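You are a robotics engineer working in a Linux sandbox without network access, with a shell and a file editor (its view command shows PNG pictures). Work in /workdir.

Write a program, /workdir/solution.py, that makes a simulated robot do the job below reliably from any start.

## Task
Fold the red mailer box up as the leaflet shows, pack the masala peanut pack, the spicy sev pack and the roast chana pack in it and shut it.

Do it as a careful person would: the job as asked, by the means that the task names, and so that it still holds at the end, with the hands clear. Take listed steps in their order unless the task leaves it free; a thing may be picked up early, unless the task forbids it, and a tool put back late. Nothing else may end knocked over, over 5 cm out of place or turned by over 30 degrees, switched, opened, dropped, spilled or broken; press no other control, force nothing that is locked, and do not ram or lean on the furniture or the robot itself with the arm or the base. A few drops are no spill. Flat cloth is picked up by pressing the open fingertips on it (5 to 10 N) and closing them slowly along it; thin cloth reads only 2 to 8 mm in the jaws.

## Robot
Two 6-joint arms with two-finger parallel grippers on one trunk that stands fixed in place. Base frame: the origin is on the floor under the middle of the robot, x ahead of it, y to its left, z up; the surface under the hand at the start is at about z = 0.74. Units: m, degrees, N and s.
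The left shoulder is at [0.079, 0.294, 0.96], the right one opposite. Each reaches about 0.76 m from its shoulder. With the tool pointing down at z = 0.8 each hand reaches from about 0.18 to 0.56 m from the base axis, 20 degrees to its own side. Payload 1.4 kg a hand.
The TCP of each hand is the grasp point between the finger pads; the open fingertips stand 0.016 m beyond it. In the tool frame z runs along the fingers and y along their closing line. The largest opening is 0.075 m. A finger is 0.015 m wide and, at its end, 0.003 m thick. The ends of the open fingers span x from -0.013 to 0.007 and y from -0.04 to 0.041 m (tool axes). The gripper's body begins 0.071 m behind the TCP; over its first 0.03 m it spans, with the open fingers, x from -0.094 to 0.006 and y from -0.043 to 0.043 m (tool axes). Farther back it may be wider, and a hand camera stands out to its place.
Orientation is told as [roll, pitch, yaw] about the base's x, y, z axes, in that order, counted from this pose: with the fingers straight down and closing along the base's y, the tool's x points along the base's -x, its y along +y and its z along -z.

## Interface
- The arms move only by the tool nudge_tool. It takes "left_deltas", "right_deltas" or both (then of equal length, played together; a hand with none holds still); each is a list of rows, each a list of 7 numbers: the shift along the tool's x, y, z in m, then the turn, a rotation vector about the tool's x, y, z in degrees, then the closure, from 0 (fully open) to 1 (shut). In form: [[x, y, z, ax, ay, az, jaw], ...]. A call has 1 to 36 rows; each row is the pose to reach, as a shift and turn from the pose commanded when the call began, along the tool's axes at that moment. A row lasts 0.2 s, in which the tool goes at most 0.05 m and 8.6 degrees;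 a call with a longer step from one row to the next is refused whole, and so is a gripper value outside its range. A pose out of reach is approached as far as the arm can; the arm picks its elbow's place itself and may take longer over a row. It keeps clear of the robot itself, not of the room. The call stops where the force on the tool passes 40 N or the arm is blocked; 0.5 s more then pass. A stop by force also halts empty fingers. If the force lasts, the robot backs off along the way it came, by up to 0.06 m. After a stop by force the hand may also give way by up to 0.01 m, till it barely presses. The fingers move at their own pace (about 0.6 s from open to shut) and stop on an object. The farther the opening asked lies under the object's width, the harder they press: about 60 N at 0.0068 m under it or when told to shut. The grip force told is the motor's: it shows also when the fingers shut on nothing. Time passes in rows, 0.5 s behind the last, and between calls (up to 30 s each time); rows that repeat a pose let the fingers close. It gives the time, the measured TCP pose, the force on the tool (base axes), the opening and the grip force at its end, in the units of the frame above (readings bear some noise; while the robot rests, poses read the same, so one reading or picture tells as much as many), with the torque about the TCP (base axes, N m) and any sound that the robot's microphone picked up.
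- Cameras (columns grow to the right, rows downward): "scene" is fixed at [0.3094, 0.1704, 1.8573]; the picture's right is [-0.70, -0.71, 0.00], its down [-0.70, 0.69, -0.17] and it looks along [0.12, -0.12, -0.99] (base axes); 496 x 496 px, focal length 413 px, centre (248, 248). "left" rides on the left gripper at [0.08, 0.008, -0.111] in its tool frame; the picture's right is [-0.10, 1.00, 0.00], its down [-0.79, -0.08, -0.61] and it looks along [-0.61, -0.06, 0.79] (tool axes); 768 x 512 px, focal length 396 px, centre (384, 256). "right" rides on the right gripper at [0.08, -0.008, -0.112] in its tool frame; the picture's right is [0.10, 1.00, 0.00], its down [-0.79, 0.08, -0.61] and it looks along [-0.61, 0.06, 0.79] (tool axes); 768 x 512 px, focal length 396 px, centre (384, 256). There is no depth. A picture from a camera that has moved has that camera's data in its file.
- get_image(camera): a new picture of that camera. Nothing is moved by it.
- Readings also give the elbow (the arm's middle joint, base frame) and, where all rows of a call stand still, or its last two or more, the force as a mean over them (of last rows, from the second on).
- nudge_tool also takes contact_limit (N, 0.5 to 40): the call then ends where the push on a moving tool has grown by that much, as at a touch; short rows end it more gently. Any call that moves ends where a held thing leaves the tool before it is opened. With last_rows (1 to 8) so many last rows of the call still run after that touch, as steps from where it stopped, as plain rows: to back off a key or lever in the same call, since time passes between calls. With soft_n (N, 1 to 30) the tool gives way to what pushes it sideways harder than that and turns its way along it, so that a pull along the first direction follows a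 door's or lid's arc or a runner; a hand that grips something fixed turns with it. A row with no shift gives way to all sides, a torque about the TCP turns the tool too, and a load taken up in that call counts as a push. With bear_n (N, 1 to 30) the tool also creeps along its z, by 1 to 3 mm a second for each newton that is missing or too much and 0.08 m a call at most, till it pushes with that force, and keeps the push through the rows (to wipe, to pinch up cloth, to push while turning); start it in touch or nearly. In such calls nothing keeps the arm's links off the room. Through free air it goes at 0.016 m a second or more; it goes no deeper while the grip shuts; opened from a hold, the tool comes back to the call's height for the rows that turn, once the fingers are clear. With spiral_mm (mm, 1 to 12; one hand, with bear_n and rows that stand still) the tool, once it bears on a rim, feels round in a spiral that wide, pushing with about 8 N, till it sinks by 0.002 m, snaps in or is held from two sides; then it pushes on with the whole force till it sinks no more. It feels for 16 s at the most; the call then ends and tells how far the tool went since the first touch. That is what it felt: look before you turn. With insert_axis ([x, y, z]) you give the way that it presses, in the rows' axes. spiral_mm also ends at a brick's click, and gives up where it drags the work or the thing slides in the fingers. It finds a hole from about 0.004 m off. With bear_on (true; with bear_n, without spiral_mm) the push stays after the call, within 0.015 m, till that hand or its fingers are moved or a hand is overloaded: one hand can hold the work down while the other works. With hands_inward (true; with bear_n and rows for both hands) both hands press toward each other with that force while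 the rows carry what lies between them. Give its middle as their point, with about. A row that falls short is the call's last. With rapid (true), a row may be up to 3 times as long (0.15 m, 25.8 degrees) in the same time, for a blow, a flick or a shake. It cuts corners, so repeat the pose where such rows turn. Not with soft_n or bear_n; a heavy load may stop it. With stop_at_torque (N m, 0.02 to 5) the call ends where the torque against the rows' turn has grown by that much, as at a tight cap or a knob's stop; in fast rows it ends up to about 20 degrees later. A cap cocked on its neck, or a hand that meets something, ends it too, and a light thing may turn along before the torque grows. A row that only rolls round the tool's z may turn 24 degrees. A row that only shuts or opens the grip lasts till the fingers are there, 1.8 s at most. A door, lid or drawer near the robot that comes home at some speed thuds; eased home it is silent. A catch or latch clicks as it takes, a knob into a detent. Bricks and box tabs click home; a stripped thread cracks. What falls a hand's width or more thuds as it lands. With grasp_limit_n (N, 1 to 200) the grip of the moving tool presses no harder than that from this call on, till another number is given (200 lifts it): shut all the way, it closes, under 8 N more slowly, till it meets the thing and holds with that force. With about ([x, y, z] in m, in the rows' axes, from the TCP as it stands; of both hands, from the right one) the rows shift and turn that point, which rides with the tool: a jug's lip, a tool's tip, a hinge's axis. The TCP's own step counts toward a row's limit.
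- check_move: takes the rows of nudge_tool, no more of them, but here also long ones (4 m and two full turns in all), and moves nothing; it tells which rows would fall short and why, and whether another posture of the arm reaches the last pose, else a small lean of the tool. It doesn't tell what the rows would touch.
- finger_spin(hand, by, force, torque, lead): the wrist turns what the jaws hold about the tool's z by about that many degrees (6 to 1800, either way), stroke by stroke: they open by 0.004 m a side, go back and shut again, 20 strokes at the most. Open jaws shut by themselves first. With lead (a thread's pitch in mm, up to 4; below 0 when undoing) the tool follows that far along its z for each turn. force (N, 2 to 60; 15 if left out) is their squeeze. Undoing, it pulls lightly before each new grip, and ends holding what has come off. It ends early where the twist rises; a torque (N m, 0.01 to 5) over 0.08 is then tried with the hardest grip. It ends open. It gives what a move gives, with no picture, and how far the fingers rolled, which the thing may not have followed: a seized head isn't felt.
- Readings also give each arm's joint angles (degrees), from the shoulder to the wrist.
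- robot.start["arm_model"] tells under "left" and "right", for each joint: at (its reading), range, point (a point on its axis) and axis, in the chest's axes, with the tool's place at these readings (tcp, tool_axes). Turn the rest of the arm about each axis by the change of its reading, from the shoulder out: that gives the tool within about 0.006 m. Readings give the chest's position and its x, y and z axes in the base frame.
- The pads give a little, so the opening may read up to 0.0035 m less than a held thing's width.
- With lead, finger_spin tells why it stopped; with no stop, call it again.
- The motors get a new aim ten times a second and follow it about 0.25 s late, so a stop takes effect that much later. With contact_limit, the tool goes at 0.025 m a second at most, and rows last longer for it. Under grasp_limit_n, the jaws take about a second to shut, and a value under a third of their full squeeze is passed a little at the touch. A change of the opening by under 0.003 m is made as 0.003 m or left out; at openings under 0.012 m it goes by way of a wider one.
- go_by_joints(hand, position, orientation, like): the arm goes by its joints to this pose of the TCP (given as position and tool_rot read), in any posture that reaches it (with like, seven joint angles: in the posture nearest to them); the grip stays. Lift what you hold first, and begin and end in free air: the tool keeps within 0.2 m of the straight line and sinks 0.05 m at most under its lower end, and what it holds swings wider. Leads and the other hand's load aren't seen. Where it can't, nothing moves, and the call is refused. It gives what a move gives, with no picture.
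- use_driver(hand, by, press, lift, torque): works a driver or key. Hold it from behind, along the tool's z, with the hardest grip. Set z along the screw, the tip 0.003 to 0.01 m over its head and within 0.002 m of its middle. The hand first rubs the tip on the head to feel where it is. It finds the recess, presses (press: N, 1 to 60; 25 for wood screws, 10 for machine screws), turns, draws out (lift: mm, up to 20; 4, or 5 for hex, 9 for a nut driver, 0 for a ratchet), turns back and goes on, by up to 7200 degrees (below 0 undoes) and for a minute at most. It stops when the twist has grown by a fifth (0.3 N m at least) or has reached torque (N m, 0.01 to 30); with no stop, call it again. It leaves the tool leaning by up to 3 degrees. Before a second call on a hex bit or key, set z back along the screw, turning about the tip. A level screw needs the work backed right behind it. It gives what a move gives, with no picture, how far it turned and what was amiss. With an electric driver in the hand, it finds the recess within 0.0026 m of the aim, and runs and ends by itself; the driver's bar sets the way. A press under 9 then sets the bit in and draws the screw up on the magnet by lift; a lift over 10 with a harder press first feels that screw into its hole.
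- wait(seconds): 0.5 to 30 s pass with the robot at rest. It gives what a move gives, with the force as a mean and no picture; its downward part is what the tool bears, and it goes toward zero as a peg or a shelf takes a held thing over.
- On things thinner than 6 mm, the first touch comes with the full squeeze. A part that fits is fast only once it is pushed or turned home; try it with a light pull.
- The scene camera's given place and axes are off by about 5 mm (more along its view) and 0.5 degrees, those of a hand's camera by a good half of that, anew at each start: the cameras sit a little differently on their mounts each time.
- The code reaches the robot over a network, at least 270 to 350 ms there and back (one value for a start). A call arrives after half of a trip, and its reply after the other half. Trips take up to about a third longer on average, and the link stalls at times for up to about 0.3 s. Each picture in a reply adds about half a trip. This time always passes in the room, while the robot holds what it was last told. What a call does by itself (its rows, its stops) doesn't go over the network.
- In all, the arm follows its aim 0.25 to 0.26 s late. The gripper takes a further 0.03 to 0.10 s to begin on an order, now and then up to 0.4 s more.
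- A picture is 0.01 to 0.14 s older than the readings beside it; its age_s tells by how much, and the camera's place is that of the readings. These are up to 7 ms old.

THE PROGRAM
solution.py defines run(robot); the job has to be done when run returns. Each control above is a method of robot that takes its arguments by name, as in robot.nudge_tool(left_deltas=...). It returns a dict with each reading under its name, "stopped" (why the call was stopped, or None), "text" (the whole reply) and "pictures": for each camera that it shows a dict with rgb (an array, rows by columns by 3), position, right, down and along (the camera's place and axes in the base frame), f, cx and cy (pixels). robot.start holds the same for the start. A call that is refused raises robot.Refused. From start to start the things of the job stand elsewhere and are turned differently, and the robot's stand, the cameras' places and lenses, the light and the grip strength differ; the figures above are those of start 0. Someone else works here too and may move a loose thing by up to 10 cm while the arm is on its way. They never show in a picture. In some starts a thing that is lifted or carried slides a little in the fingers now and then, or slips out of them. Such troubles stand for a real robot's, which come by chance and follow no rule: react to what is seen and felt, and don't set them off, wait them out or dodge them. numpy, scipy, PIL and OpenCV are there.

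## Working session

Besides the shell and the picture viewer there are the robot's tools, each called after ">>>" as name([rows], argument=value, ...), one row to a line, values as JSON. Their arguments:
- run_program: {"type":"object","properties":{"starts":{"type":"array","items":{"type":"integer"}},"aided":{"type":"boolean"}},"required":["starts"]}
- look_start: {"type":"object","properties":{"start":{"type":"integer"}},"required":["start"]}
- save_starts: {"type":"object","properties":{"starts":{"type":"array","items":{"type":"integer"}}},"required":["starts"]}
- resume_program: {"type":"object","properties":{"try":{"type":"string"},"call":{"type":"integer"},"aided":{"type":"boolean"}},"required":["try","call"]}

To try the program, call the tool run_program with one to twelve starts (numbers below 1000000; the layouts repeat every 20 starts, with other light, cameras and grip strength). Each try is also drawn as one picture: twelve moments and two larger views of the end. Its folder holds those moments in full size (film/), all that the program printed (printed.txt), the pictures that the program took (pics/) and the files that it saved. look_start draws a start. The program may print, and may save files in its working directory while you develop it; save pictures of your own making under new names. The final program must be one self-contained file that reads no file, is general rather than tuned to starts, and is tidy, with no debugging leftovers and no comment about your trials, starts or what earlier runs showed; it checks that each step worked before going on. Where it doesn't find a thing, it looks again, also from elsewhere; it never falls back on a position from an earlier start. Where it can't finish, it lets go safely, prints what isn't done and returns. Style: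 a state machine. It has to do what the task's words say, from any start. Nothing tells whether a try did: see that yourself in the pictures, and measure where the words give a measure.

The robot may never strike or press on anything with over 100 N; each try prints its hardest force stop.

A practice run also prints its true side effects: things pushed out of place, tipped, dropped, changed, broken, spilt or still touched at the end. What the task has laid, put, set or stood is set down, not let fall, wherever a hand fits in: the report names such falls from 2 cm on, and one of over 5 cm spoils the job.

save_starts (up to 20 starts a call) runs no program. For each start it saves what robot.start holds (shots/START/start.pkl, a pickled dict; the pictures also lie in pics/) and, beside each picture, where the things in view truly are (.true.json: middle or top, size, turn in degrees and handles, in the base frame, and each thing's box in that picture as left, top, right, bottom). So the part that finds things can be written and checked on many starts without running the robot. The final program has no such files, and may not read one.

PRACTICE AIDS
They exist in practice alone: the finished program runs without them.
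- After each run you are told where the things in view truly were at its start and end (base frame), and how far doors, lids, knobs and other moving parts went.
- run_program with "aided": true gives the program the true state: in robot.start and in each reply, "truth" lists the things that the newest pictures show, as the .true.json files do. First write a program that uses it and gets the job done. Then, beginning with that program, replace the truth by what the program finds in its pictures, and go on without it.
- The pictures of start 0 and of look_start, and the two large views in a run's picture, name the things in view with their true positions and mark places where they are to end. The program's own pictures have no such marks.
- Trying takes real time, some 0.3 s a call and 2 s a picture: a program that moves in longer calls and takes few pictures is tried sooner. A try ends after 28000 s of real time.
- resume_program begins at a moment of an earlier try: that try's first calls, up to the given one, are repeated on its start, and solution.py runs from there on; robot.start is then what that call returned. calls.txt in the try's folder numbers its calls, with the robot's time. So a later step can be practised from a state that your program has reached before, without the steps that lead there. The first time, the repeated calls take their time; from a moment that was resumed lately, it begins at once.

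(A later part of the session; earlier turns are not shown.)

>>> run_program(starts=[21,22,23,24,25,26,37,39], aided=true)

```text
start 21: the program ran to its end; ended at 988 s after 536 calls; force stops 0; side effects: none; picture: runs/103_start21/film.png
truly, at the start (base frame, m): red mailer box middle [0.403, 0.151, 0.741], turned -103.0 degrees; masala peanut pack middle [0.361, -0.157, 0.757], turned -99.0 degrees; red mailer box inside top [0.407, 0.151, 0.743], turned -103.0 degrees; spicy sev pack middle [0.436, -0.165, 0.757], turned -96.0 degrees; roast chana pack middle [0.512, -0.173, 0.757], turned -93.0 degrees; red mailer box front wall middle [0.317, 0.171, 0.741], turned to 0.0 degrees (shut 90.0, open 0.0); red mailer box right front ear middle [0.292, 0.059, 0.741], turned to -0.0 degrees (shut 90.0, open 0.0); red mailer box right outer wall middle [0.375, 0.029, 0.741], turned to -0.0 degrees (shut 90.0, open 0.0); red mailer box left front ear middle [0.343, 0.283, 0.741], turned to -0.0 degrees (shut 90.0, open 0.0); red mailer box right wall top middle [0.367, -0.006, 0.741], turned to 0.0 degrees (shut 90.0, open 0.0); red mailer box right inner wall middle [0.36, -0.041, 0.741], turned to 0.0 degrees (shut 90.0, open 0.0); red mailer box left outer wall middle [0.431, 0.274, 0.741], turned to -0.0 degrees (shut 90.0, open 0.0); red mailer box back wall middle [0.49, 0.132, 0.741], turned to -0.0 degrees (shut 90.0, open 0.0); red mailer box right back ear middle [0.463, 0.02, 0.741], turned to 0.0 degrees (shut 90.0, open 0.0); red mailer box left wall top middle [0.439, 0.309, 0.741], turned to 0.0 degrees (shut 90.0, open 0.0); red mailer box left back ear middle [0.514, 0.244, 0.741], turned to 0.0 degrees (shut 90.0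, open 0.0)
truly, at the end (base frame, m): red mailer box middle [0.411, 0.076, 0.741], turned -63.0 degrees; pack tray middle [0.436, -0.165, 0.747], turned -96.0 degrees; red mailer box right wall top middle [0.452, -0.004, 0.806], turned to 93.1 degrees (shut 90.0, open 0.0); red mailer box right outer wall middle [0.453, -0.007, 0.774], turned to 89.6 degrees (shut 90.0, open 0.0); red mailer box right lid wing middle [0.449, 0.004, 0.78], turned to 92.1 degrees (shut 90.0, open 0.0); red mailer box right inner wall middle [0.45, -0.001, 0.774], turned to 86.3 degrees (shut 90.0, open 0.0); red mailer box front wall middle [0.36, 0.051, 0.774], turned to 89.3 degrees (shut 90.0, open 0.0); red mailer box tuck flap middle [0.363, 0.052, 0.773], turned to 88.2 degrees (shut 90.0, open 0.0); red mailer box left wall top middle [0.37, 0.157, 0.807], turned to 82.5 degrees (shut 90.0, open 0.0); red mailer box lid middle [0.411, 0.076, 0.804], turned to 91.4 degrees (shut 90.0, open 0.0); red mailer box left outer wall middle [0.369, 0.16, 0.774], turned to 89.6 degrees (shut 90.0, open 0.0); red mailer box left inner wall middle [0.372, 0.153, 0.775], turned to 96.8 degrees (shut 90.0, open 0.0); red mailer box left lid wing middle [0.376, 0.149, 0.78], turned to 94.1 degrees (shut 90.0, open 0.0); red mailer box back wall middle [0.461, 0.101, 0.774], turned to 91.0 degrees (shut 90.0, open 0.0)
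truly, parts that move: red mailer box front wall turns from 90 (shut) to 0 (open) degrees: 0 at the start, 0 to 150 on the way, 89.3 at the end; red mailer box right front ear turns from 90 (shut) to 0 (open) degrees: -0 at the start, -38.2 to 154.8 on the way, 89.5 at the end; red mailer box right outer wall turns from 90 (shut) to 0 (open) degrees: -0 at the start, -0 to 90.4 on the way, 89.6 at the end; red mailer box left front ear turns from 90 (shut) to 0 (open) degrees: -0 at the start, -38.2 to 168.4 on the way, 89.5 at the end; red mailer box right wall top turns from 90 (shut) to 0 (open) degrees: 0 at the start, 0 to 98.5 on the way, 93.1 at the end; red mailer box right inner wall turns from 90 (shut) to 0 (open) degrees: 0 at the start, 0 to 108 on the way, 86.3 at the end; red mailer box left outer wall turns from 90 (shut) to 0 (open) degrees: -0 at the start, -0 to 90.4 on the way, 89.6 at the end; red mailer box back wall turns from 90 (shut) to 0 (open) degrees: -0 at the start, -0 to 160.7 on the way, 91 at the end
The box is folded, packed and shut.

start 22: the program ran to its end; ended at 943 s after 496 calls; force stops 0; side effects: none; picture: runs/103_start22/film.png
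truly, at the start (base frame, m): red mailer box middle [0.372, 0.15, 0.741], turned -62.0 degrees; masala peanut pack middle [0.359, -0.179, 0.757], turned -78.0 degrees; red mailer box inside top [0.376, 0.152, 0.743], turned -62.0 degrees; spicy sev pack middle [0.433, -0.159, 0.757], turned -75.0 degrees; roast chana pack middle [0.506, -0.139, 0.757], turned -72.0 degrees; red mailer box front wall middle [0.294, 0.109, 0.741], turned to 0.0 degrees (shut 90.0, open 0.0); red mailer box right front ear middle [0.348, 0.008, 0.741], turned to -0.0 degrees (shut 90.0, open 0.0); red mailer box left front ear middle [0.241, 0.211, 0.741], turned to -0.0 degrees (shut 90.0, open 0.0); red mailer box right outer wall middle [0.431, 0.039, 0.741], turned to -0.0 degrees (shut 90.0, open 0.0); red mailer box left outer wall middle [0.314, 0.262, 0.741], turned to -0.0 degrees (shut 90.0, open 0.0); red mailer box right wall top middle [0.448, 0.007, 0.741], turned to 0.0 degrees (shut 90.0, open 0.0); red mailer box left wall top middle [0.297, 0.294, 0.741], turned to 0.0 degrees (shut 90.0, open 0.0); red mailer box back wall middle [0.451, 0.192, 0.741], turned to -0.0 degrees (shut 90.0, open 0.0); red mailer box right inner wall middle [0.464, -0.024, 0.741], turned to 0.0 degrees (shut 90.0, open 0.0); red mailer box right back ear middle [0.504, 0.089, 0.741], turned to 0.0 degrees (shut 90.0, open 0.0); red mailer box left inner wall middle [0.281, 0.325, 0.741], turned to 0.0 degrees (shut 90.0, open 0.0)
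truly, at the end (base frame, m): red mailer box middle [0.406, 0.065, 0.742], turned -65.0 degrees; pack tray middle [0.433, -0.159, 0.747], turned -75.0 degrees; red mailer box right wall top middle [0.444, -0.017, 0.806], turned to 94.9 degrees (shut 90.0, open 0.0); red mailer box right outer wall middle [0.445, -0.02, 0.774], turned to 89.6 degrees (shut 90.0, open 0.0); red mailer box right lid wing middle [0.441, -0.008, 0.78], turned to 93.0 degrees (shut 90.0, open 0.0); red mailer box right inner wall middle [0.443, -0.014, 0.774], turned to 85.5 degrees (shut 90.0, open 0.0); red mailer box front wall middle [0.355, 0.041, 0.774], turned to 89.2 degrees (shut 90.0, open 0.0); red mailer box tuck flap middle [0.357, 0.042, 0.773], turned to 88.4 degrees (shut 90.0, open 0.0); red mailer box left wall top middle [0.368, 0.147, 0.807], turned to 87.6 degrees (shut 90.0, open 0.0); red mailer box lid middle [0.406, 0.065, 0.804], turned to 91.2 degrees (shut 90.0, open 0.0); red mailer box left outer wall middle [0.367, 0.15, 0.774], turned to 89.6 degrees (shut 90.0, open 0.0); red mailer box left inner wall middle [0.37, 0.143, 0.775], turned to 91.8 degrees (shut 90.0, open 0.0); red mailer box left lid wing middle [0.373, 0.14, 0.78], turned to 90.4 degrees (shut 90.0, open 0.0); red mailer box back wall middle [0.457, 0.088, 0.774], turned to 91.1 degrees (shut 90.0, open 0.0)
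truly, parts that move: red mailer box front wall turns from 90 (shut) to 0 (open) degrees: 0 at the start, 0 to 153.8 on the way, 89.2 at the end; red mailer box right front ear turns from 90 (shut) to 0 (open) degrees: -0 at the start, -50.2 to 164.7 on the way, 89.5 at the end; red mailer box left front ear turns from 90 (shut) to 0 (open) degrees: -0 at the start, -50.2 to 162.8 on the way, 89.5 at the end; red mailer box right outer wall turns from 90 (shut) to 0 (open) degrees: -0 at the start, -0 to 90.4 on the way, 89.6 at the end; red mailer box left outer wall turns from 90 (shut) to 0 (open) degrees: -0 at the start, -0 to 90.4 on the way, 89.6 at the end; red mailer box right wall top turns from 90 (shut) to 0 (open) degrees: 0 at the start, 0 to 98.3 on the way, 94.9 at the end; red mailer box left wall top turns from 90 (shut) to 0 (open) degrees: 0 at the start, -0.1 to 97.8 on the way, 87.6 at the end; red mailer box back wall turns from 90 (shut) to 0 (open) degrees: -0 at the start, -0 to 160.6 on the way, 91.1 at the end
The box is folded, packed and shut.

start 23: the program ran to its end; ended at 1008 s after 509 calls; force stops 0; side effects: none; picture: runs/103_start23/film.png
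truly, at the start (base frame, m): red mailer box middle [0.426, 0.205, 0.741], turned -116.0 degrees; masala peanut pack middle [0.392, -0.229, 0.757], turned -66.0 degrees; red mailer box inside top [0.429, 0.203, 0.743], turned -116.0 degrees; spicy sev pack middle [0.459, -0.195, 0.757], turned -63.0 degrees; roast chana pack middle [0.527, -0.16, 0.757], turned -60.0 degrees; red mailer box right front ear middle [0.297, 0.139, 0.741], turned to -0.0 degrees (shut 90.0, open 0.0); red mailer box right inner wall middle [0.341, 0.027, 0.741], turned to 0.0 degrees (shut 90.0, open 0.0); red mailer box right wall top middle [0.356, 0.059, 0.741], turned to 0.0 degrees (shut 90.0, open 0.0); red mailer box right outer wall middle [0.371, 0.092, 0.741], turned to -0.0 degrees (shut 90.0, open 0.0); red mailer box front wall middle [0.346, 0.243, 0.741], turned to 0.0 degrees (shut 90.0, open 0.0); red mailer box right back ear middle [0.455, 0.064, 0.741], turned to 0.0 degrees (shut 90.0, open 0.0); red mailer box back wall middle [0.506, 0.167, 0.741], turned to -0.0 degrees (shut 90.0, open 0.0); red mailer box right lid wing middle [0.539, 0.033, 0.741], turned to 0.0 degrees (shut 90.0, open 0.0); red mailer box left front ear middle [0.396, 0.347, 0.741], turned to -0.0 degrees (shut 90.0, open 0.0); pack tray middle [0.459, -0.195, 0.747], turned -63.0 degrees; red mailer box left outer wall middle [0.48, 0.319, 0.741], turned to -0.0 degrees (shut 90.0, open 0.0)
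truly, at the end (base frame, m): red mailer box middle [0.408, 0.07, 0.741], turned -64.0 degrees; pack tray middle [0.459, -0.195, 0.747], turned -63.0 degrees; red mailer box right wall top middle [0.447, -0.011, 0.806], turned to 93.7 degrees (shut 90.0, open 0.0); red mailer box right outer wall middle [0.449, -0.014, 0.774], turned to 89.6 degrees (shut 90.0, open 0.0); red mailer box right lid wing middle [0.444, -0.001, 0.78], turned to 95.0 degrees (shut 90.0, open 0.0); red mailer box right inner wall middle [0.446, -0.008, 0.774], turned to 85.6 degrees (shut 90.0, open 0.0); red mailer box front wall middle [0.357, 0.046, 0.774], turned to 89.2 degrees (shut 90.0, open 0.0); red mailer box tuck flap middle [0.359, 0.047, 0.773], turned to 88.4 degrees (shut 90.0, open 0.0); red mailer box left wall top middle [0.369, 0.152, 0.807], turned to 86.0 degrees (shut 90.0, open 0.0); red mailer box lid middle [0.408, 0.07, 0.804], turned to 91.2 degrees (shut 90.0, open 0.0); red mailer box left outer wall middle [0.367, 0.155, 0.774], turned to 89.6 degrees (shut 90.0, open 0.0); red mailer box left inner wall middle [0.371, 0.148, 0.775], turned to 93.4 degrees (shut 90.0, open 0.0); red mailer box back wall middle [0.458, 0.095, 0.774], turned to 91.1 degrees (shut 90.0, open 0.0)
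truly, parts that move: red mailer box right front ear turns from 90 (shut) to 0 (open) degrees: -0 at the start, -51.8 to 164.6 on the way, 89.5 at the end; red mailer box right inner wall turns from 90 (shut) to 0 (open) degrees: 0 at the start, 0 to 107.2 on the way, 85.6 at the end; red mailer box right wall top turns from 90 (shut) to 0 (open) degrees: 0 at the start, 0 to 98.6 on the way, 93.7 at the end; red mailer box right outer wall turns from 90 (shut) to 0 (open) degrees: -0 at the start, -0 to 90.4 on the way, 89.6 at the end; red mailer box front wall turns from 90 (shut) to 0 (open) degrees: 0 at the start, -0.2 to 153.6 on the way, 89.2 at the end; red mailer box right back ear turns from 90 (shut) to 0 (open) degrees: 0 at the start, -75.8 to 172 on the way, 89.5 at the end; red mailer box back wall turns from 90 (shut) to 0 (open) degrees: -0 at the start, -0 to 160.6 on the way, 91.1 at the end; red mailer box right lid wing turns from 90 (shut) to 0 (open) degrees: 0 at the start, 0 to 165.9 on the way, 95 at the end
The box is folded, packed and shut.

start 24: the program ran to its end; ended at 967 s after 519 calls; force stops 0; side effects: none; picture: runs/103_start24/film.png
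truly, at the start (base frame, m): red mailer box middle [0.435, 0.221, 0.741], turned -56.0 degrees; masala peanut pack middle [0.404, -0.216, 0.757], turned -70.0 degrees; red mailer box inside top [0.438, 0.223, 0.743], turned -56.0 degrees; spicy sev pack middle [0.474, -0.187, 0.757], turned -67.0 degrees; roast chana pack middle [0.544, -0.157, 0.757], turned -64.0 degrees; red mailer box front wall middle [0.361, 0.171, 0.741], turned to 0.0 degrees (shut 90.0, open 0.0); red mailer box left front ear middle [0.298, 0.267, 0.741], turned to -0.0 degrees (shut 90.0, open 0.0); red mailer box right front ear middle [0.426, 0.077, 0.741], turned to -0.0 degrees (shut 90.0, open 0.0); red mailer box left outer wall middle [0.364, 0.326, 0.741], turned to -0.0 degrees (shut 90.0, open 0.0); red mailer box right outer wall middle [0.505, 0.117, 0.741], turned to -0.0 degrees (shut 90.0, open 0.0); red mailer box left wall top middle [0.344, 0.355, 0.741], turned to 0.0 degrees (shut 90.0, open 0.0); red mailer box right wall top middle [0.525, 0.087, 0.741], turned to 0.0 degrees (shut 90.0, open 0.0); red mailer box back wall middle [0.508, 0.271, 0.741], turned to -0.0 degrees (shut 90.0, open 0.0); red mailer box left inner wall middle [0.324, 0.385, 0.741], turned to 0.0 degrees (shut 90.0, open 0.0); red mailer box right inner wall middle [0.545, 0.058, 0.741], turned to 0.0 degrees (shut 90.0, open 0.0); red mailer box left back ear middle [0.443, 0.365, 0.741], turned to 0.0 degrees (shut 90.0, open 0.0)
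truly, at the end (base frame, m): red mailer box middle [0.448, 0.041, 0.741], turned -71.0 degrees; masala peanut pack middle [0.451, 0.066, 0.752], turned -160.0 degrees; red mailer box inside top [0.451, 0.042, 0.743], turned -71.0 degrees; spicy sev pack middle [0.479, -0.015, 0.752], turned -161.0 degrees; roast chana pack middle [0.465, 0.024, 0.752], turned -161.0 degrees; pack tray middle [0.474, -0.187, 0.747], turned -67.0 degrees; red mailer box right wall top middle [0.477, -0.045, 0.806], turned to 92.1 degrees (shut 90.0, open 0.0); red mailer box right outer wall middle [0.478, -0.048, 0.774], turned to 89.6 degrees (shut 90.0, open 0.0); red mailer box right inner wall middle [0.476, -0.041, 0.774], turned to 87.2 degrees (shut 90.0, open 0.0); red mailer box right lid wing middle [0.544, -0.012, 0.864], turned to 92.1 degrees (shut 90.0, open 0.0); red mailer box front wall middle [0.394, 0.022, 0.774], turned to 90.3 degrees (shut 90.0, open 0.0); red mailer box left lid wing middle [0.491, 0.142, 0.864], turned to 89.7 degrees (shut 90.0, open 0.0); red mailer box left wall top middle [0.418, 0.126, 0.807], turned to 86.5 degrees (shut 90.0, open 0.0); red mailer box lid middle [0.535, 0.071, 0.848], turned to -40.0 degrees (shut 90.0, open 0.0); red mailer box back wall middle [0.501, 0.059, 0.774], turned to 89.7 degrees (shut 90.0, open 0.0); red mailer box tuck flap middle [0.558, 0.079, 0.917], turned to 62.3 degrees (shut 90.0, open 0.0)
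truly, parts that move: red mailer box front wall turns from 90 (shut) to 0 (open) degrees: 0 at the start, 0 to 149 on the way, 90.3 at the end; red mailer box left front ear turns from 90 (shut) to 0 (open) degrees: -0 at the start, -34.5 to 164.7 on the way, 89.5 at the end; red mailer box right front ear turns from 90 (shut) to 0 (open) degrees: -0 at the start, -34.5 to 163 on the way, 89.5 at the end; red mailer box left outer wall turns from 90 (shut) to 0 (open) degrees: -0 at the start, -0 to 90.4 on the way, 89.6 at the end; red mailer box right outer wall turns from 90 (shut) to 0 (open) degrees: -0 at the start, -0 to 90.4 on the way, 89.6 at the end; red mailer box left wall top turns from 90 (shut) to 0 (open) degrees: 0 at the start, 0 to 97.9 on the way, 86.5 at the end; red mailer box right wall top turns from 90 (shut) to 0 (open) degrees: 0 at the start, 0 to 98.6 on the way, 92.1 at the end; red mailer box back wall turns from 90 (shut) to 0 (open) degrees: -0 at the start, -0 to 159.7 on the way, 89.7 at the end
Trouble while trying to shut the lid: the finger has slid off the right side
Trouble while trying to shut the lid: the finger has slid off the right side
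Trouble while trying to shut the lid: the finger has slid off the right side
Trouble while trying to shut the lid: the finger has slid off the right side
Not done: shut the lid

start 25: the program ran to its end; ended at 1196 s after 638 calls; force stops 1, the hardest at 40 N; side effects: none; picture: runs/103_start25/film.png
truly, at the start (base frame, m): red mailer box middle [0.392, 0.181, 0.741], turned -56.0 degrees; masala peanut pack middle [0.332, -0.187, 0.757], turned -105.0 degrees; red mailer box inside top [0.396, 0.183, 0.743], turned -56.0 degrees; spicy sev pack middle [0.407, -0.203, 0.757], turned -102.0 degrees; roast chana pack middle [0.481, -0.218, 0.757], turned -99.0 degrees; red mailer box front wall middle [0.319, 0.132, 0.741], turned to 0.0 degrees (shut 90.0, open 0.0); red mailer box right front ear middle [0.384, 0.037, 0.741], turned to -0.0 degrees (shut 90.0, open 0.0); red mailer box left front ear middle [0.256, 0.228, 0.741], turned to -0.0 degrees (shut 90.0, open 0.0); red mailer box right outer wall middle [0.463, 0.077, 0.741], turned to -0.0 degrees (shut 90.0, open 0.0); red mailer box left outer wall middle [0.322, 0.286, 0.741], turned to -0.0 degrees (shut 90.0, open 0.0); red mailer box right wall top middle [0.483, 0.047, 0.741], turned to 0.0 degrees (shut 90.0, open 0.0); red mailer box back wall middle [0.466, 0.231, 0.741], turned to -0.0 degrees (shut 90.0, open 0.0); red mailer box left wall top middle [0.302, 0.315, 0.741], turned to 0.0 degrees (shut 90.0, open 0.0); red mailer box right inner wall middle [0.502, 0.018, 0.741], turned to 0.0 degrees (shut 90.0, open 0.0); red mailer box right back ear middle [0.529, 0.135, 0.741], turned to 0.0 degrees (shut 90.0, open 0.0); red mailer box left back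 ear middle [0.401, 0.325, 0.741], turned to 0.0 degrees (shut 90.0, open 0.0)
truly, at the end (base frame, m): red mailer box middle [0.418, 0.048, 0.741], turned -68.0 degrees; roast chana pack middle [0.425, 0.028, 0.752], turned -157.0 degrees; pack tray middle [0.407, -0.203, 0.747], turned -102.0 degrees; red mailer box right wall top middle [0.453, -0.035, 0.806], turned to 93.3 degrees (shut 90.0, open 0.0); red mailer box right lid wing middle [0.448, -0.027, 0.793], turned to 92.2 degrees (shut 90.0, open 0.0); red mailer box right outer wall middle [0.454, -0.038, 0.774], turned to 89.6 degrees (shut 90.0, open 0.0); red mailer box tuck flap middle [0.37, 0.028, 0.798], turned to 98.0 degrees (shut 90.0, open 0.0); red mailer box front wall middle [0.366, 0.027, 0.774], turned to 89.7 degrees (shut 90.0, open 0.0); red mailer box lid middle [0.421, 0.049, 0.817], turned to 79.5 degrees (shut 90.0, open 0.0); red mailer box left wall top middle [0.384, 0.132, 0.807], turned to 82.8 degrees (shut 90.0, open 0.0); red mailer box left lid wing middle [0.385, 0.124, 0.793], turned to 88.8 degrees (shut 90.0, open 0.0); red mailer box left outer wall middle [0.383, 0.135, 0.774], turned to 89.6 degrees (shut 90.0, open 0.0); red mailer box left inner wall middle [0.385, 0.128, 0.775], turned to 96.5 degrees (shut 90.0, open 0.0); red mailer box back wall middle [0.471, 0.07, 0.774], turned to 89.5 degrees (shut 90.0, open 0.0)
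truly, parts that move: red mailer box front wall turns from 90 (shut) to 0 (open) degrees: 0 at the start, 0 to 161 on the way, 89.7 at the end; red mailer box right front ear turns from 90 (shut) to 0 (open) degrees: -0 at the start, -77.2 to 166 on the way, 89.5 at the end; red mailer box left front ear turns from 90 (shut) to 0 (open) degrees: -0 at the start, -77.2 to 164.6 on the way, 89.5 at the end; red mailer box right outer wall turns from 90 (shut) to 0 (open) degrees: -0 at the start, -0 to 90.4 on the way, 89.6 at the end; red mailer box left outer wall turns from 90 (shut) to 0 (open) degrees: -0 at the start, -0 to 90.4 on the way, 89.6 at the end; red mailer box right wall top turns from 90 (shut) to 0 (open) degrees: 0 at the start, 0 to 98.8 on the way, 93.3 at the end; red mailer box back wall turns from 90 (shut) to 0 (open) degrees: -0 at the start, -0 to 161 on the way, 89.5 at the end; red mailer box left wall top turns from 90 (shut) to 0 (open) degrees: 0 at the start, -0.1 to 95.8 on the way, 82.8 at the end
Trouble while trying to fold the back wall: stopped in row 4 (right hand): the force on the tool passed its limit at 40 N (the readings are from after the stop); the commanded pose is now the measured one
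Trouble while trying to fold the back wall: stopped in row 6 (right hand): the arm was blocked (forearm on something outside); the commanded pose is now the measured one
Trouble while trying to close the left side: the left side does not close
Trouble while trying to shut the lid: the finger has slid off the right side
Trouble while trying to shut the lid: the finger has slid off the right side
Not done: shut the lid

start 26: the program ran to its end; ended at 1105 s after 595 calls; force stops 0; side effects: none; picture: runs/103_start26/film.png
truly, at the start (base frame, m): red mailer box middle [0.41, 0.152, 0.741], turned -103.0 degrees; masala peanut pack middle [0.377, -0.155, 0.757], turned -93.0 degrees; red mailer box inside top [0.414, 0.151, 0.743], turned -103.0 degrees; spicy sev pack middle [0.453, -0.156, 0.757], turned -90.0 degrees; roast chana pack middle [0.529, -0.157, 0.757], turned -87.0 degrees; red mailer box front wall middle [0.324, 0.172, 0.741], turned to 0.0 degrees (shut 90.0, open 0.0); red mailer box right front ear middle [0.299, 0.06, 0.741], turned to -0.0 degrees (shut 90.0, open 0.0); red mailer box right outer wall middle [0.382, 0.029, 0.741], turned to -0.0 degrees (shut 90.0, open 0.0); red mailer box right wall top middle [0.374, -0.005, 0.741], turned to 0.0 degrees (shut 90.0, open 0.0); red mailer box right inner wall middle [0.367, -0.04, 0.741], turned to 0.0 degrees (shut 90.0, open 0.0); red mailer box left front ear middle [0.35, 0.284, 0.741], turned to -0.0 degrees (shut 90.0, open 0.0); red mailer box right back ear middle [0.47, 0.021, 0.741], turned to 0.0 degrees (shut 90.0, open 0.0); red mailer box back wall middle [0.497, 0.133, 0.741], turned to -0.0 degrees (shut 90.0, open 0.0); red mailer box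 left outer wall middle [0.438, 0.275, 0.741], turned to -0.0 degrees (shut 90.0, open 0.0); red mailer box left wall top middle [0.446, 0.31, 0.741], turned to 0.0 degrees (shut 90.0, open 0.0); red mailer box left back ear middle [0.521, 0.245, 0.741], turned to 0.0 degrees (shut 90.0, open 0.0)
truly, at the end (base frame, m): red mailer box middle [0.415, 0.11, 0.741], turned -80.0 degrees; masala peanut pack middle [0.4, 0.161, 0.752], turned -172.0 degrees; roast chana pack middle [0.416, 0.109, 0.752], turned -170.0 degrees; pack tray middle [0.453, -0.156, 0.747], turned -90.0 degrees; red mailer box left lid wing middle [0.399, 0.19, 0.824], turned to 90.5 degrees (shut 90.0, open 0.0); red mailer box left wall top middle [0.399, 0.198, 0.807], turned to 81.9 degrees (shut 90.0, open 0.0); red mailer box right lid wing middle [0.427, 0.03, 0.824], turned to 93.7 degrees (shut 90.0, open 0.0); red mailer box right wall top middle [0.43, 0.021, 0.806], turned to 93.6 degrees (shut 90.0, open 0.0); red mailer box left outer wall middle [0.399, 0.202, 0.774], turned to 89.6 degrees (shut 90.0, open 0.0); red mailer box left inner wall middle [0.4, 0.195, 0.775], turned to 97.4 degrees (shut 90.0, open 0.0); red mailer box right outer wall middle [0.43, 0.017, 0.774], turned to 89.6 degrees (shut 90.0, open 0.0); red mailer box tuck flap middle [0.36, 0.1, 0.868], turned to 58.4 degrees (shut 90.0, open 0.0); red mailer box lid middle [0.428, 0.112, 0.842], turned to 49.7 degrees (shut 90.0, open 0.0); red mailer box front wall middle [0.359, 0.1, 0.774], turned to 90.6 degrees (shut 90.0, open 0.0); red mailer box back wall middle [0.47, 0.119, 0.774], turned to 90.3 degrees (shut 90.0, open 0.0)
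truly, parts that move: red mailer box front wall turns from 90 (shut) to 0 (open) degrees: 0 at the start, 0 to 151.9 on the way, 90.6 at the end; red mailer box right front ear turns from 90 (shut) to 0 (open) degrees: -0 at the start, -44.2 to 163.5 on the way, 89.5 at the end; red mailer box right outer wall turns from 90 (shut) to 0 (open) degrees: -0 at the start, -0 to 90.4 on the way, 89.6 at the end; red mailer box right wall top turns from 90 (shut) to 0 (open) degrees: 0 at the start, 0 to 98.7 on the way, 93.6 at the end; red mailer box right inner wall turns from 90 (shut) to 0 (open) degrees: 0 at the start, 0 to 111.5 on the way, 85.7 at the end; red mailer box left front ear turns from 90 (shut) to 0 (open) degrees: -0 at the start, -44.2 to 163.8 on the way, 89.5 at the end; red mailer box right back ear turns from 90 (shut) to 0 (open) degrees: 0 at the start, -74.4 to 169.2 on the way, 89.5 at the end; red mailer box back wall turns from 90 (shut) to 0 (open) degrees: -0 at the start, -0 to 160.1 on the way, 90.3 at the end
Trouble while trying to shut the lid: the top of the right side is not to be felt
Trouble while trying to shut the lid: the finger has slid off the right side
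Trouble while trying to shut the lid: the finger has slid off the right side
Not done: shut the lid

start 37: the program ran to its end; ended at 1039 s after 537 calls; force stops 0; side effects: none; picture: runs/103_start37/film.png
truly, at the start (base frame, m): red mailer box middle [0.422, 0.131, 0.741], turned -118.0 degrees; masala peanut pack middle [0.376, -0.184, 0.757], turned -99.0 degrees; red mailer box inside top [0.425, 0.129, 0.743], turned -118.0 degrees; spicy sev pack middle [0.451, -0.193, 0.757], turned -96.0 degrees; roast chana pack middle [0.527, -0.202, 0.757], turned -93.0 degrees; pack tray middle [0.451, -0.193, 0.747], turned -96.0 degrees; red mailer box right front ear middle [0.291, 0.07, 0.741], turned to -0.0 degrees (shut 90.0, open 0.0); red mailer box right outer wall middle [0.363, 0.019, 0.741], turned to -0.0 degrees (shut 90.0, open 0.0); red mailer box right wall top middle [0.347, -0.013, 0.741], turned to 0.0 degrees (shut 90.0, open 0.0); red mailer box right inner wall middle [0.33, -0.044, 0.741], turned to 0.0 degrees (shut 90.0, open 0.0); red mailer box front wall middle [0.343, 0.172, 0.741], turned to 0.0 degrees (shut 90.0, open 0.0); red mailer box right back ear middle [0.446, -0.012, 0.741], turned to 0.0 degrees (shut 90.0, open 0.0); red mailer box right lid wing middle [0.529, -0.045, 0.741], turned to 0.0 degrees (shut 90.0, open 0.0); red mailer box back wall middle [0.501, 0.089, 0.741], turned to -0.0 degrees (shut 90.0, open 0.0); red mailer box left front ear middle [0.398, 0.273, 0.741], turned to -0.0 degrees (shut 90.0, open 0.0); red mailer box left outer wall middle [0.48, 0.242, 0.741], turned to -0.0 degrees (shut 90.0, open 0.0)
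truly, at the end (base frame, m): red mailer box middle [0.407, 0.066, 0.741], turned -65.0 degrees; pack tray middle [0.452, -0.193, 0.747], turned -96.0 degrees; red mailer box right wall top middle [0.446, -0.015, 0.806], turned to 93.3 degrees (shut 90.0, open 0.0); red mailer box right outer wall middle [0.447, -0.018, 0.774], turned to 89.6 degrees (shut 90.0, open 0.0); red mailer box right lid wing middle [0.443, -0.007, 0.78], turned to 91.6 degrees (shut 90.0, open 0.0); red mailer box right inner wall middle [0.444, -0.012, 0.774], turned to 86.0 degrees (shut 90.0, open 0.0); red mailer box front wall middle [0.356, 0.042, 0.774], turned to 89.2 degrees (shut 90.0, open 0.0); red mailer box tuck flap middle [0.359, 0.043, 0.773], turned to 88.4 degrees (shut 90.0, open 0.0); red mailer box left wall top middle [0.369, 0.148, 0.807], turned to 81.5 degrees (shut 90.0, open 0.0); red mailer box lid middle [0.408, 0.066, 0.804], turned to 91.2 degrees (shut 90.0, open 0.0); red mailer box left outer wall middle [0.368, 0.151, 0.774], turned to 89.6 degrees (shut 90.0, open 0.0); red mailer box left inner wall middle [0.371, 0.145, 0.776], turned to 97.8 degrees (shut 90.0, open 0.0); red mailer box left lid wing middle [0.373, 0.141, 0.78], turned to 89.1 degrees (shut 90.0, open 0.0); red mailer box back wall middle [0.458, 0.09, 0.774], turned to 91.1 degrees (shut 90.0, open 0.0)
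truly, parts that move: red mailer box right front ear turns from 90 (shut) to 0 (open) degrees: -0 at the start, -47.4 to 167.1 on the way, 89.5 at the end; red mailer box right outer wall turns from 90 (shut) to 0 (open) degrees: -0 at the start, -0 to 90.4 on the way, 89.6 at the end; red mailer box right wall top turns from 90 (shut) to 0 (open) degrees: 0 at the start, 0 to 98.5 on the way, 93.3 at the end; red mailer box right inner wall turns from 90 (shut) to 0 (open) degrees: 0 at the start, 0 to 104.6 on the way, 86 at the end; red mailer box front wall turns from 90 (shut) to 0 (open) degrees: 0 at the start, -0.1 to 152.7 on the way, 89.2 at the end; red mailer box right back ear turns from 90 (shut) to 0 (open) degrees: 0 at the start, -75.1 to 168 on the way, 89.5 at the end; red mailer box right lid wing turns from 90 (shut) to 0 (open) degrees: 0 at the start, 0 to 165.7 on the way, 91.6 at the end; red mailer box back wall turns from 90 (shut) to 0 (open) degrees: -0 at the start, -0 to 160.4 on the way, 91.1 at the end
Trouble while trying to pack the roast chana pack: the roast chana pack is not between the fingers
The box is folded, packed and shut.

start 39: the program ran to its end; ended at 1046 s after 581 calls; force stops 0; side effects: none; picture: runs/103_start39/film.png
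truly, at the start (base frame, m): red mailer box middle [0.428, 0.128, 0.741], turned -90.0 degrees; masala peanut pack middle [0.35, -0.177, 0.757], turned -89.0 degrees; red mailer box inside top [0.432, 0.128, 0.743], turned -90.0 degrees; spicy sev pack middle [0.426, -0.171, 0.757], turned -86.0 degrees; roast chana pack middle [0.502, -0.166, 0.757], turned -83.0 degrees; red mailer box front wall middle [0.339, 0.128, 0.741], turned to 0.0 degrees (shut 90.0, open 0.0); pack tray middle [0.426, -0.172, 0.747], turned -86.0 degrees; red mailer box left front ear middle [0.341, 0.243, 0.741], turned to -0.0 degrees (shut 90.0, open 0.0); red mailer box left outer wall middle [0.429, 0.254, 0.741], turned to -0.0 degrees (shut 90.0, open 0.0); red mailer box right inner wall middle [0.427, -0.069, 0.741], turned to 0.0 degrees (shut 90.0, open 0.0); red mailer box left wall top middle [0.429, 0.29, 0.741], turned to 0.0 degrees (shut 90.0, open 0.0); red mailer box right front ear middle [0.34, 0.013, 0.741], turned to -0.0 degrees (shut 90.0, open 0.0); red mailer box right wall top middle [0.428, -0.034, 0.741], turned to 0.0 degrees (shut 90.0, open 0.0); red mailer box back wall middle [0.517, 0.127, 0.741], turned to -0.0 degrees (shut 90.0, open 0.0); red mailer box left back ear middle [0.516, 0.242, 0.741], turned to 0.0 degrees (shut 90.0, open 0.0); red mailer box left inner wall middle [0.429, 0.325, 0.741], turned to 0.0 degrees (shut 90.0, open 0.0)
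truly, at the end (base frame, m): red mailer box middle [0.405, 0.072, 0.742], turned -66.0 degrees; pack tray middle [0.426, -0.172, 0.747], turned -86.0 degrees; red mailer box right wall top middle [0.442, -0.01, 0.806], turned to 94.8 degrees (shut 90.0, open 0.0); red mailer box right outer wall middle [0.443, -0.013, 0.774], turned to 89.6 degrees (shut 90.0, open 0.0); red mailer box right lid wing middle [0.44, -0.003, 0.78], turned to 88.0 degrees (shut 90.0, open 0.0); red mailer box right inner wall middle [0.441, -0.007, 0.774], turned to 85.5 degrees (shut 90.0, open 0.0); red mailer box left wall top middle [0.369, 0.155, 0.807], turned to 84.7 degrees (shut 90.0, open 0.0); red mailer box front wall middle [0.353, 0.049, 0.774], turned to 89.2 degrees (shut 90.0, open 0.0); red mailer box tuck flap middle [0.356, 0.051, 0.773], turned to 88.4 degrees (shut 90.0, open 0.0); red mailer box lid middle [0.406, 0.073, 0.804], turned to 91.2 degrees (shut 90.0, open 0.0); red mailer box left outer wall middle [0.367, 0.158, 0.774], turned to 89.6 degrees (shut 90.0, open 0.0); red mailer box left inner wall middle [0.37, 0.151, 0.775], turned to 94.6 degrees (shut 90.0, open 0.0); red mailer box back wall middle [0.456, 0.095, 0.774], turned to 91.2 degrees (shut 90.0, open 0.0)
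truly, parts that move: red mailer box front wall turns from 90 (shut) to 0 (open) degrees: 0 at the start, 0 to 160.8 on the way, 89.2 at the end; red mailer box left front ear turns from 90 (shut) to 0 (open) degrees: -0 at the start, -76.5 to 160.9 on the way, 89.5 at the end; red mailer box left outer wall turns from 90 (shut) to 0 (open) degrees: -0 at the start, -0 to 90.4 on the way, 89.6 at the end; red mailer box right inner wall turns from 90 (shut) to 0 (open) degrees: 0 at the start, 0 to 110.4 on the way, 85.5 at the end; red mailer box left wall top turns from 90 (shut) to 0 (open) degrees: 0 at the start, 0 to 97.8 on the way, 84.7 at the end; red mailer box right front ear turns from 90 (shut) to 0 (open) degrees: -0 at the start, -76.5 to 163.6 on the way, 89.5 at the end; red mailer box right wall top turns from 90 (shut) to 0 (open) degrees: 0 at the start, 0 to 98.4 on the way, 94.8 at the end; red mailer box back wall turns from 90 (shut) to 0 (open) degrees: -0 at the start, -0 to 158.8 on the way, 91.2 at the end
Trouble while trying to shut the lid: a move was refused: row 1 steps farther than a row can; nothing moved
The box is folded, packed and shut.
```

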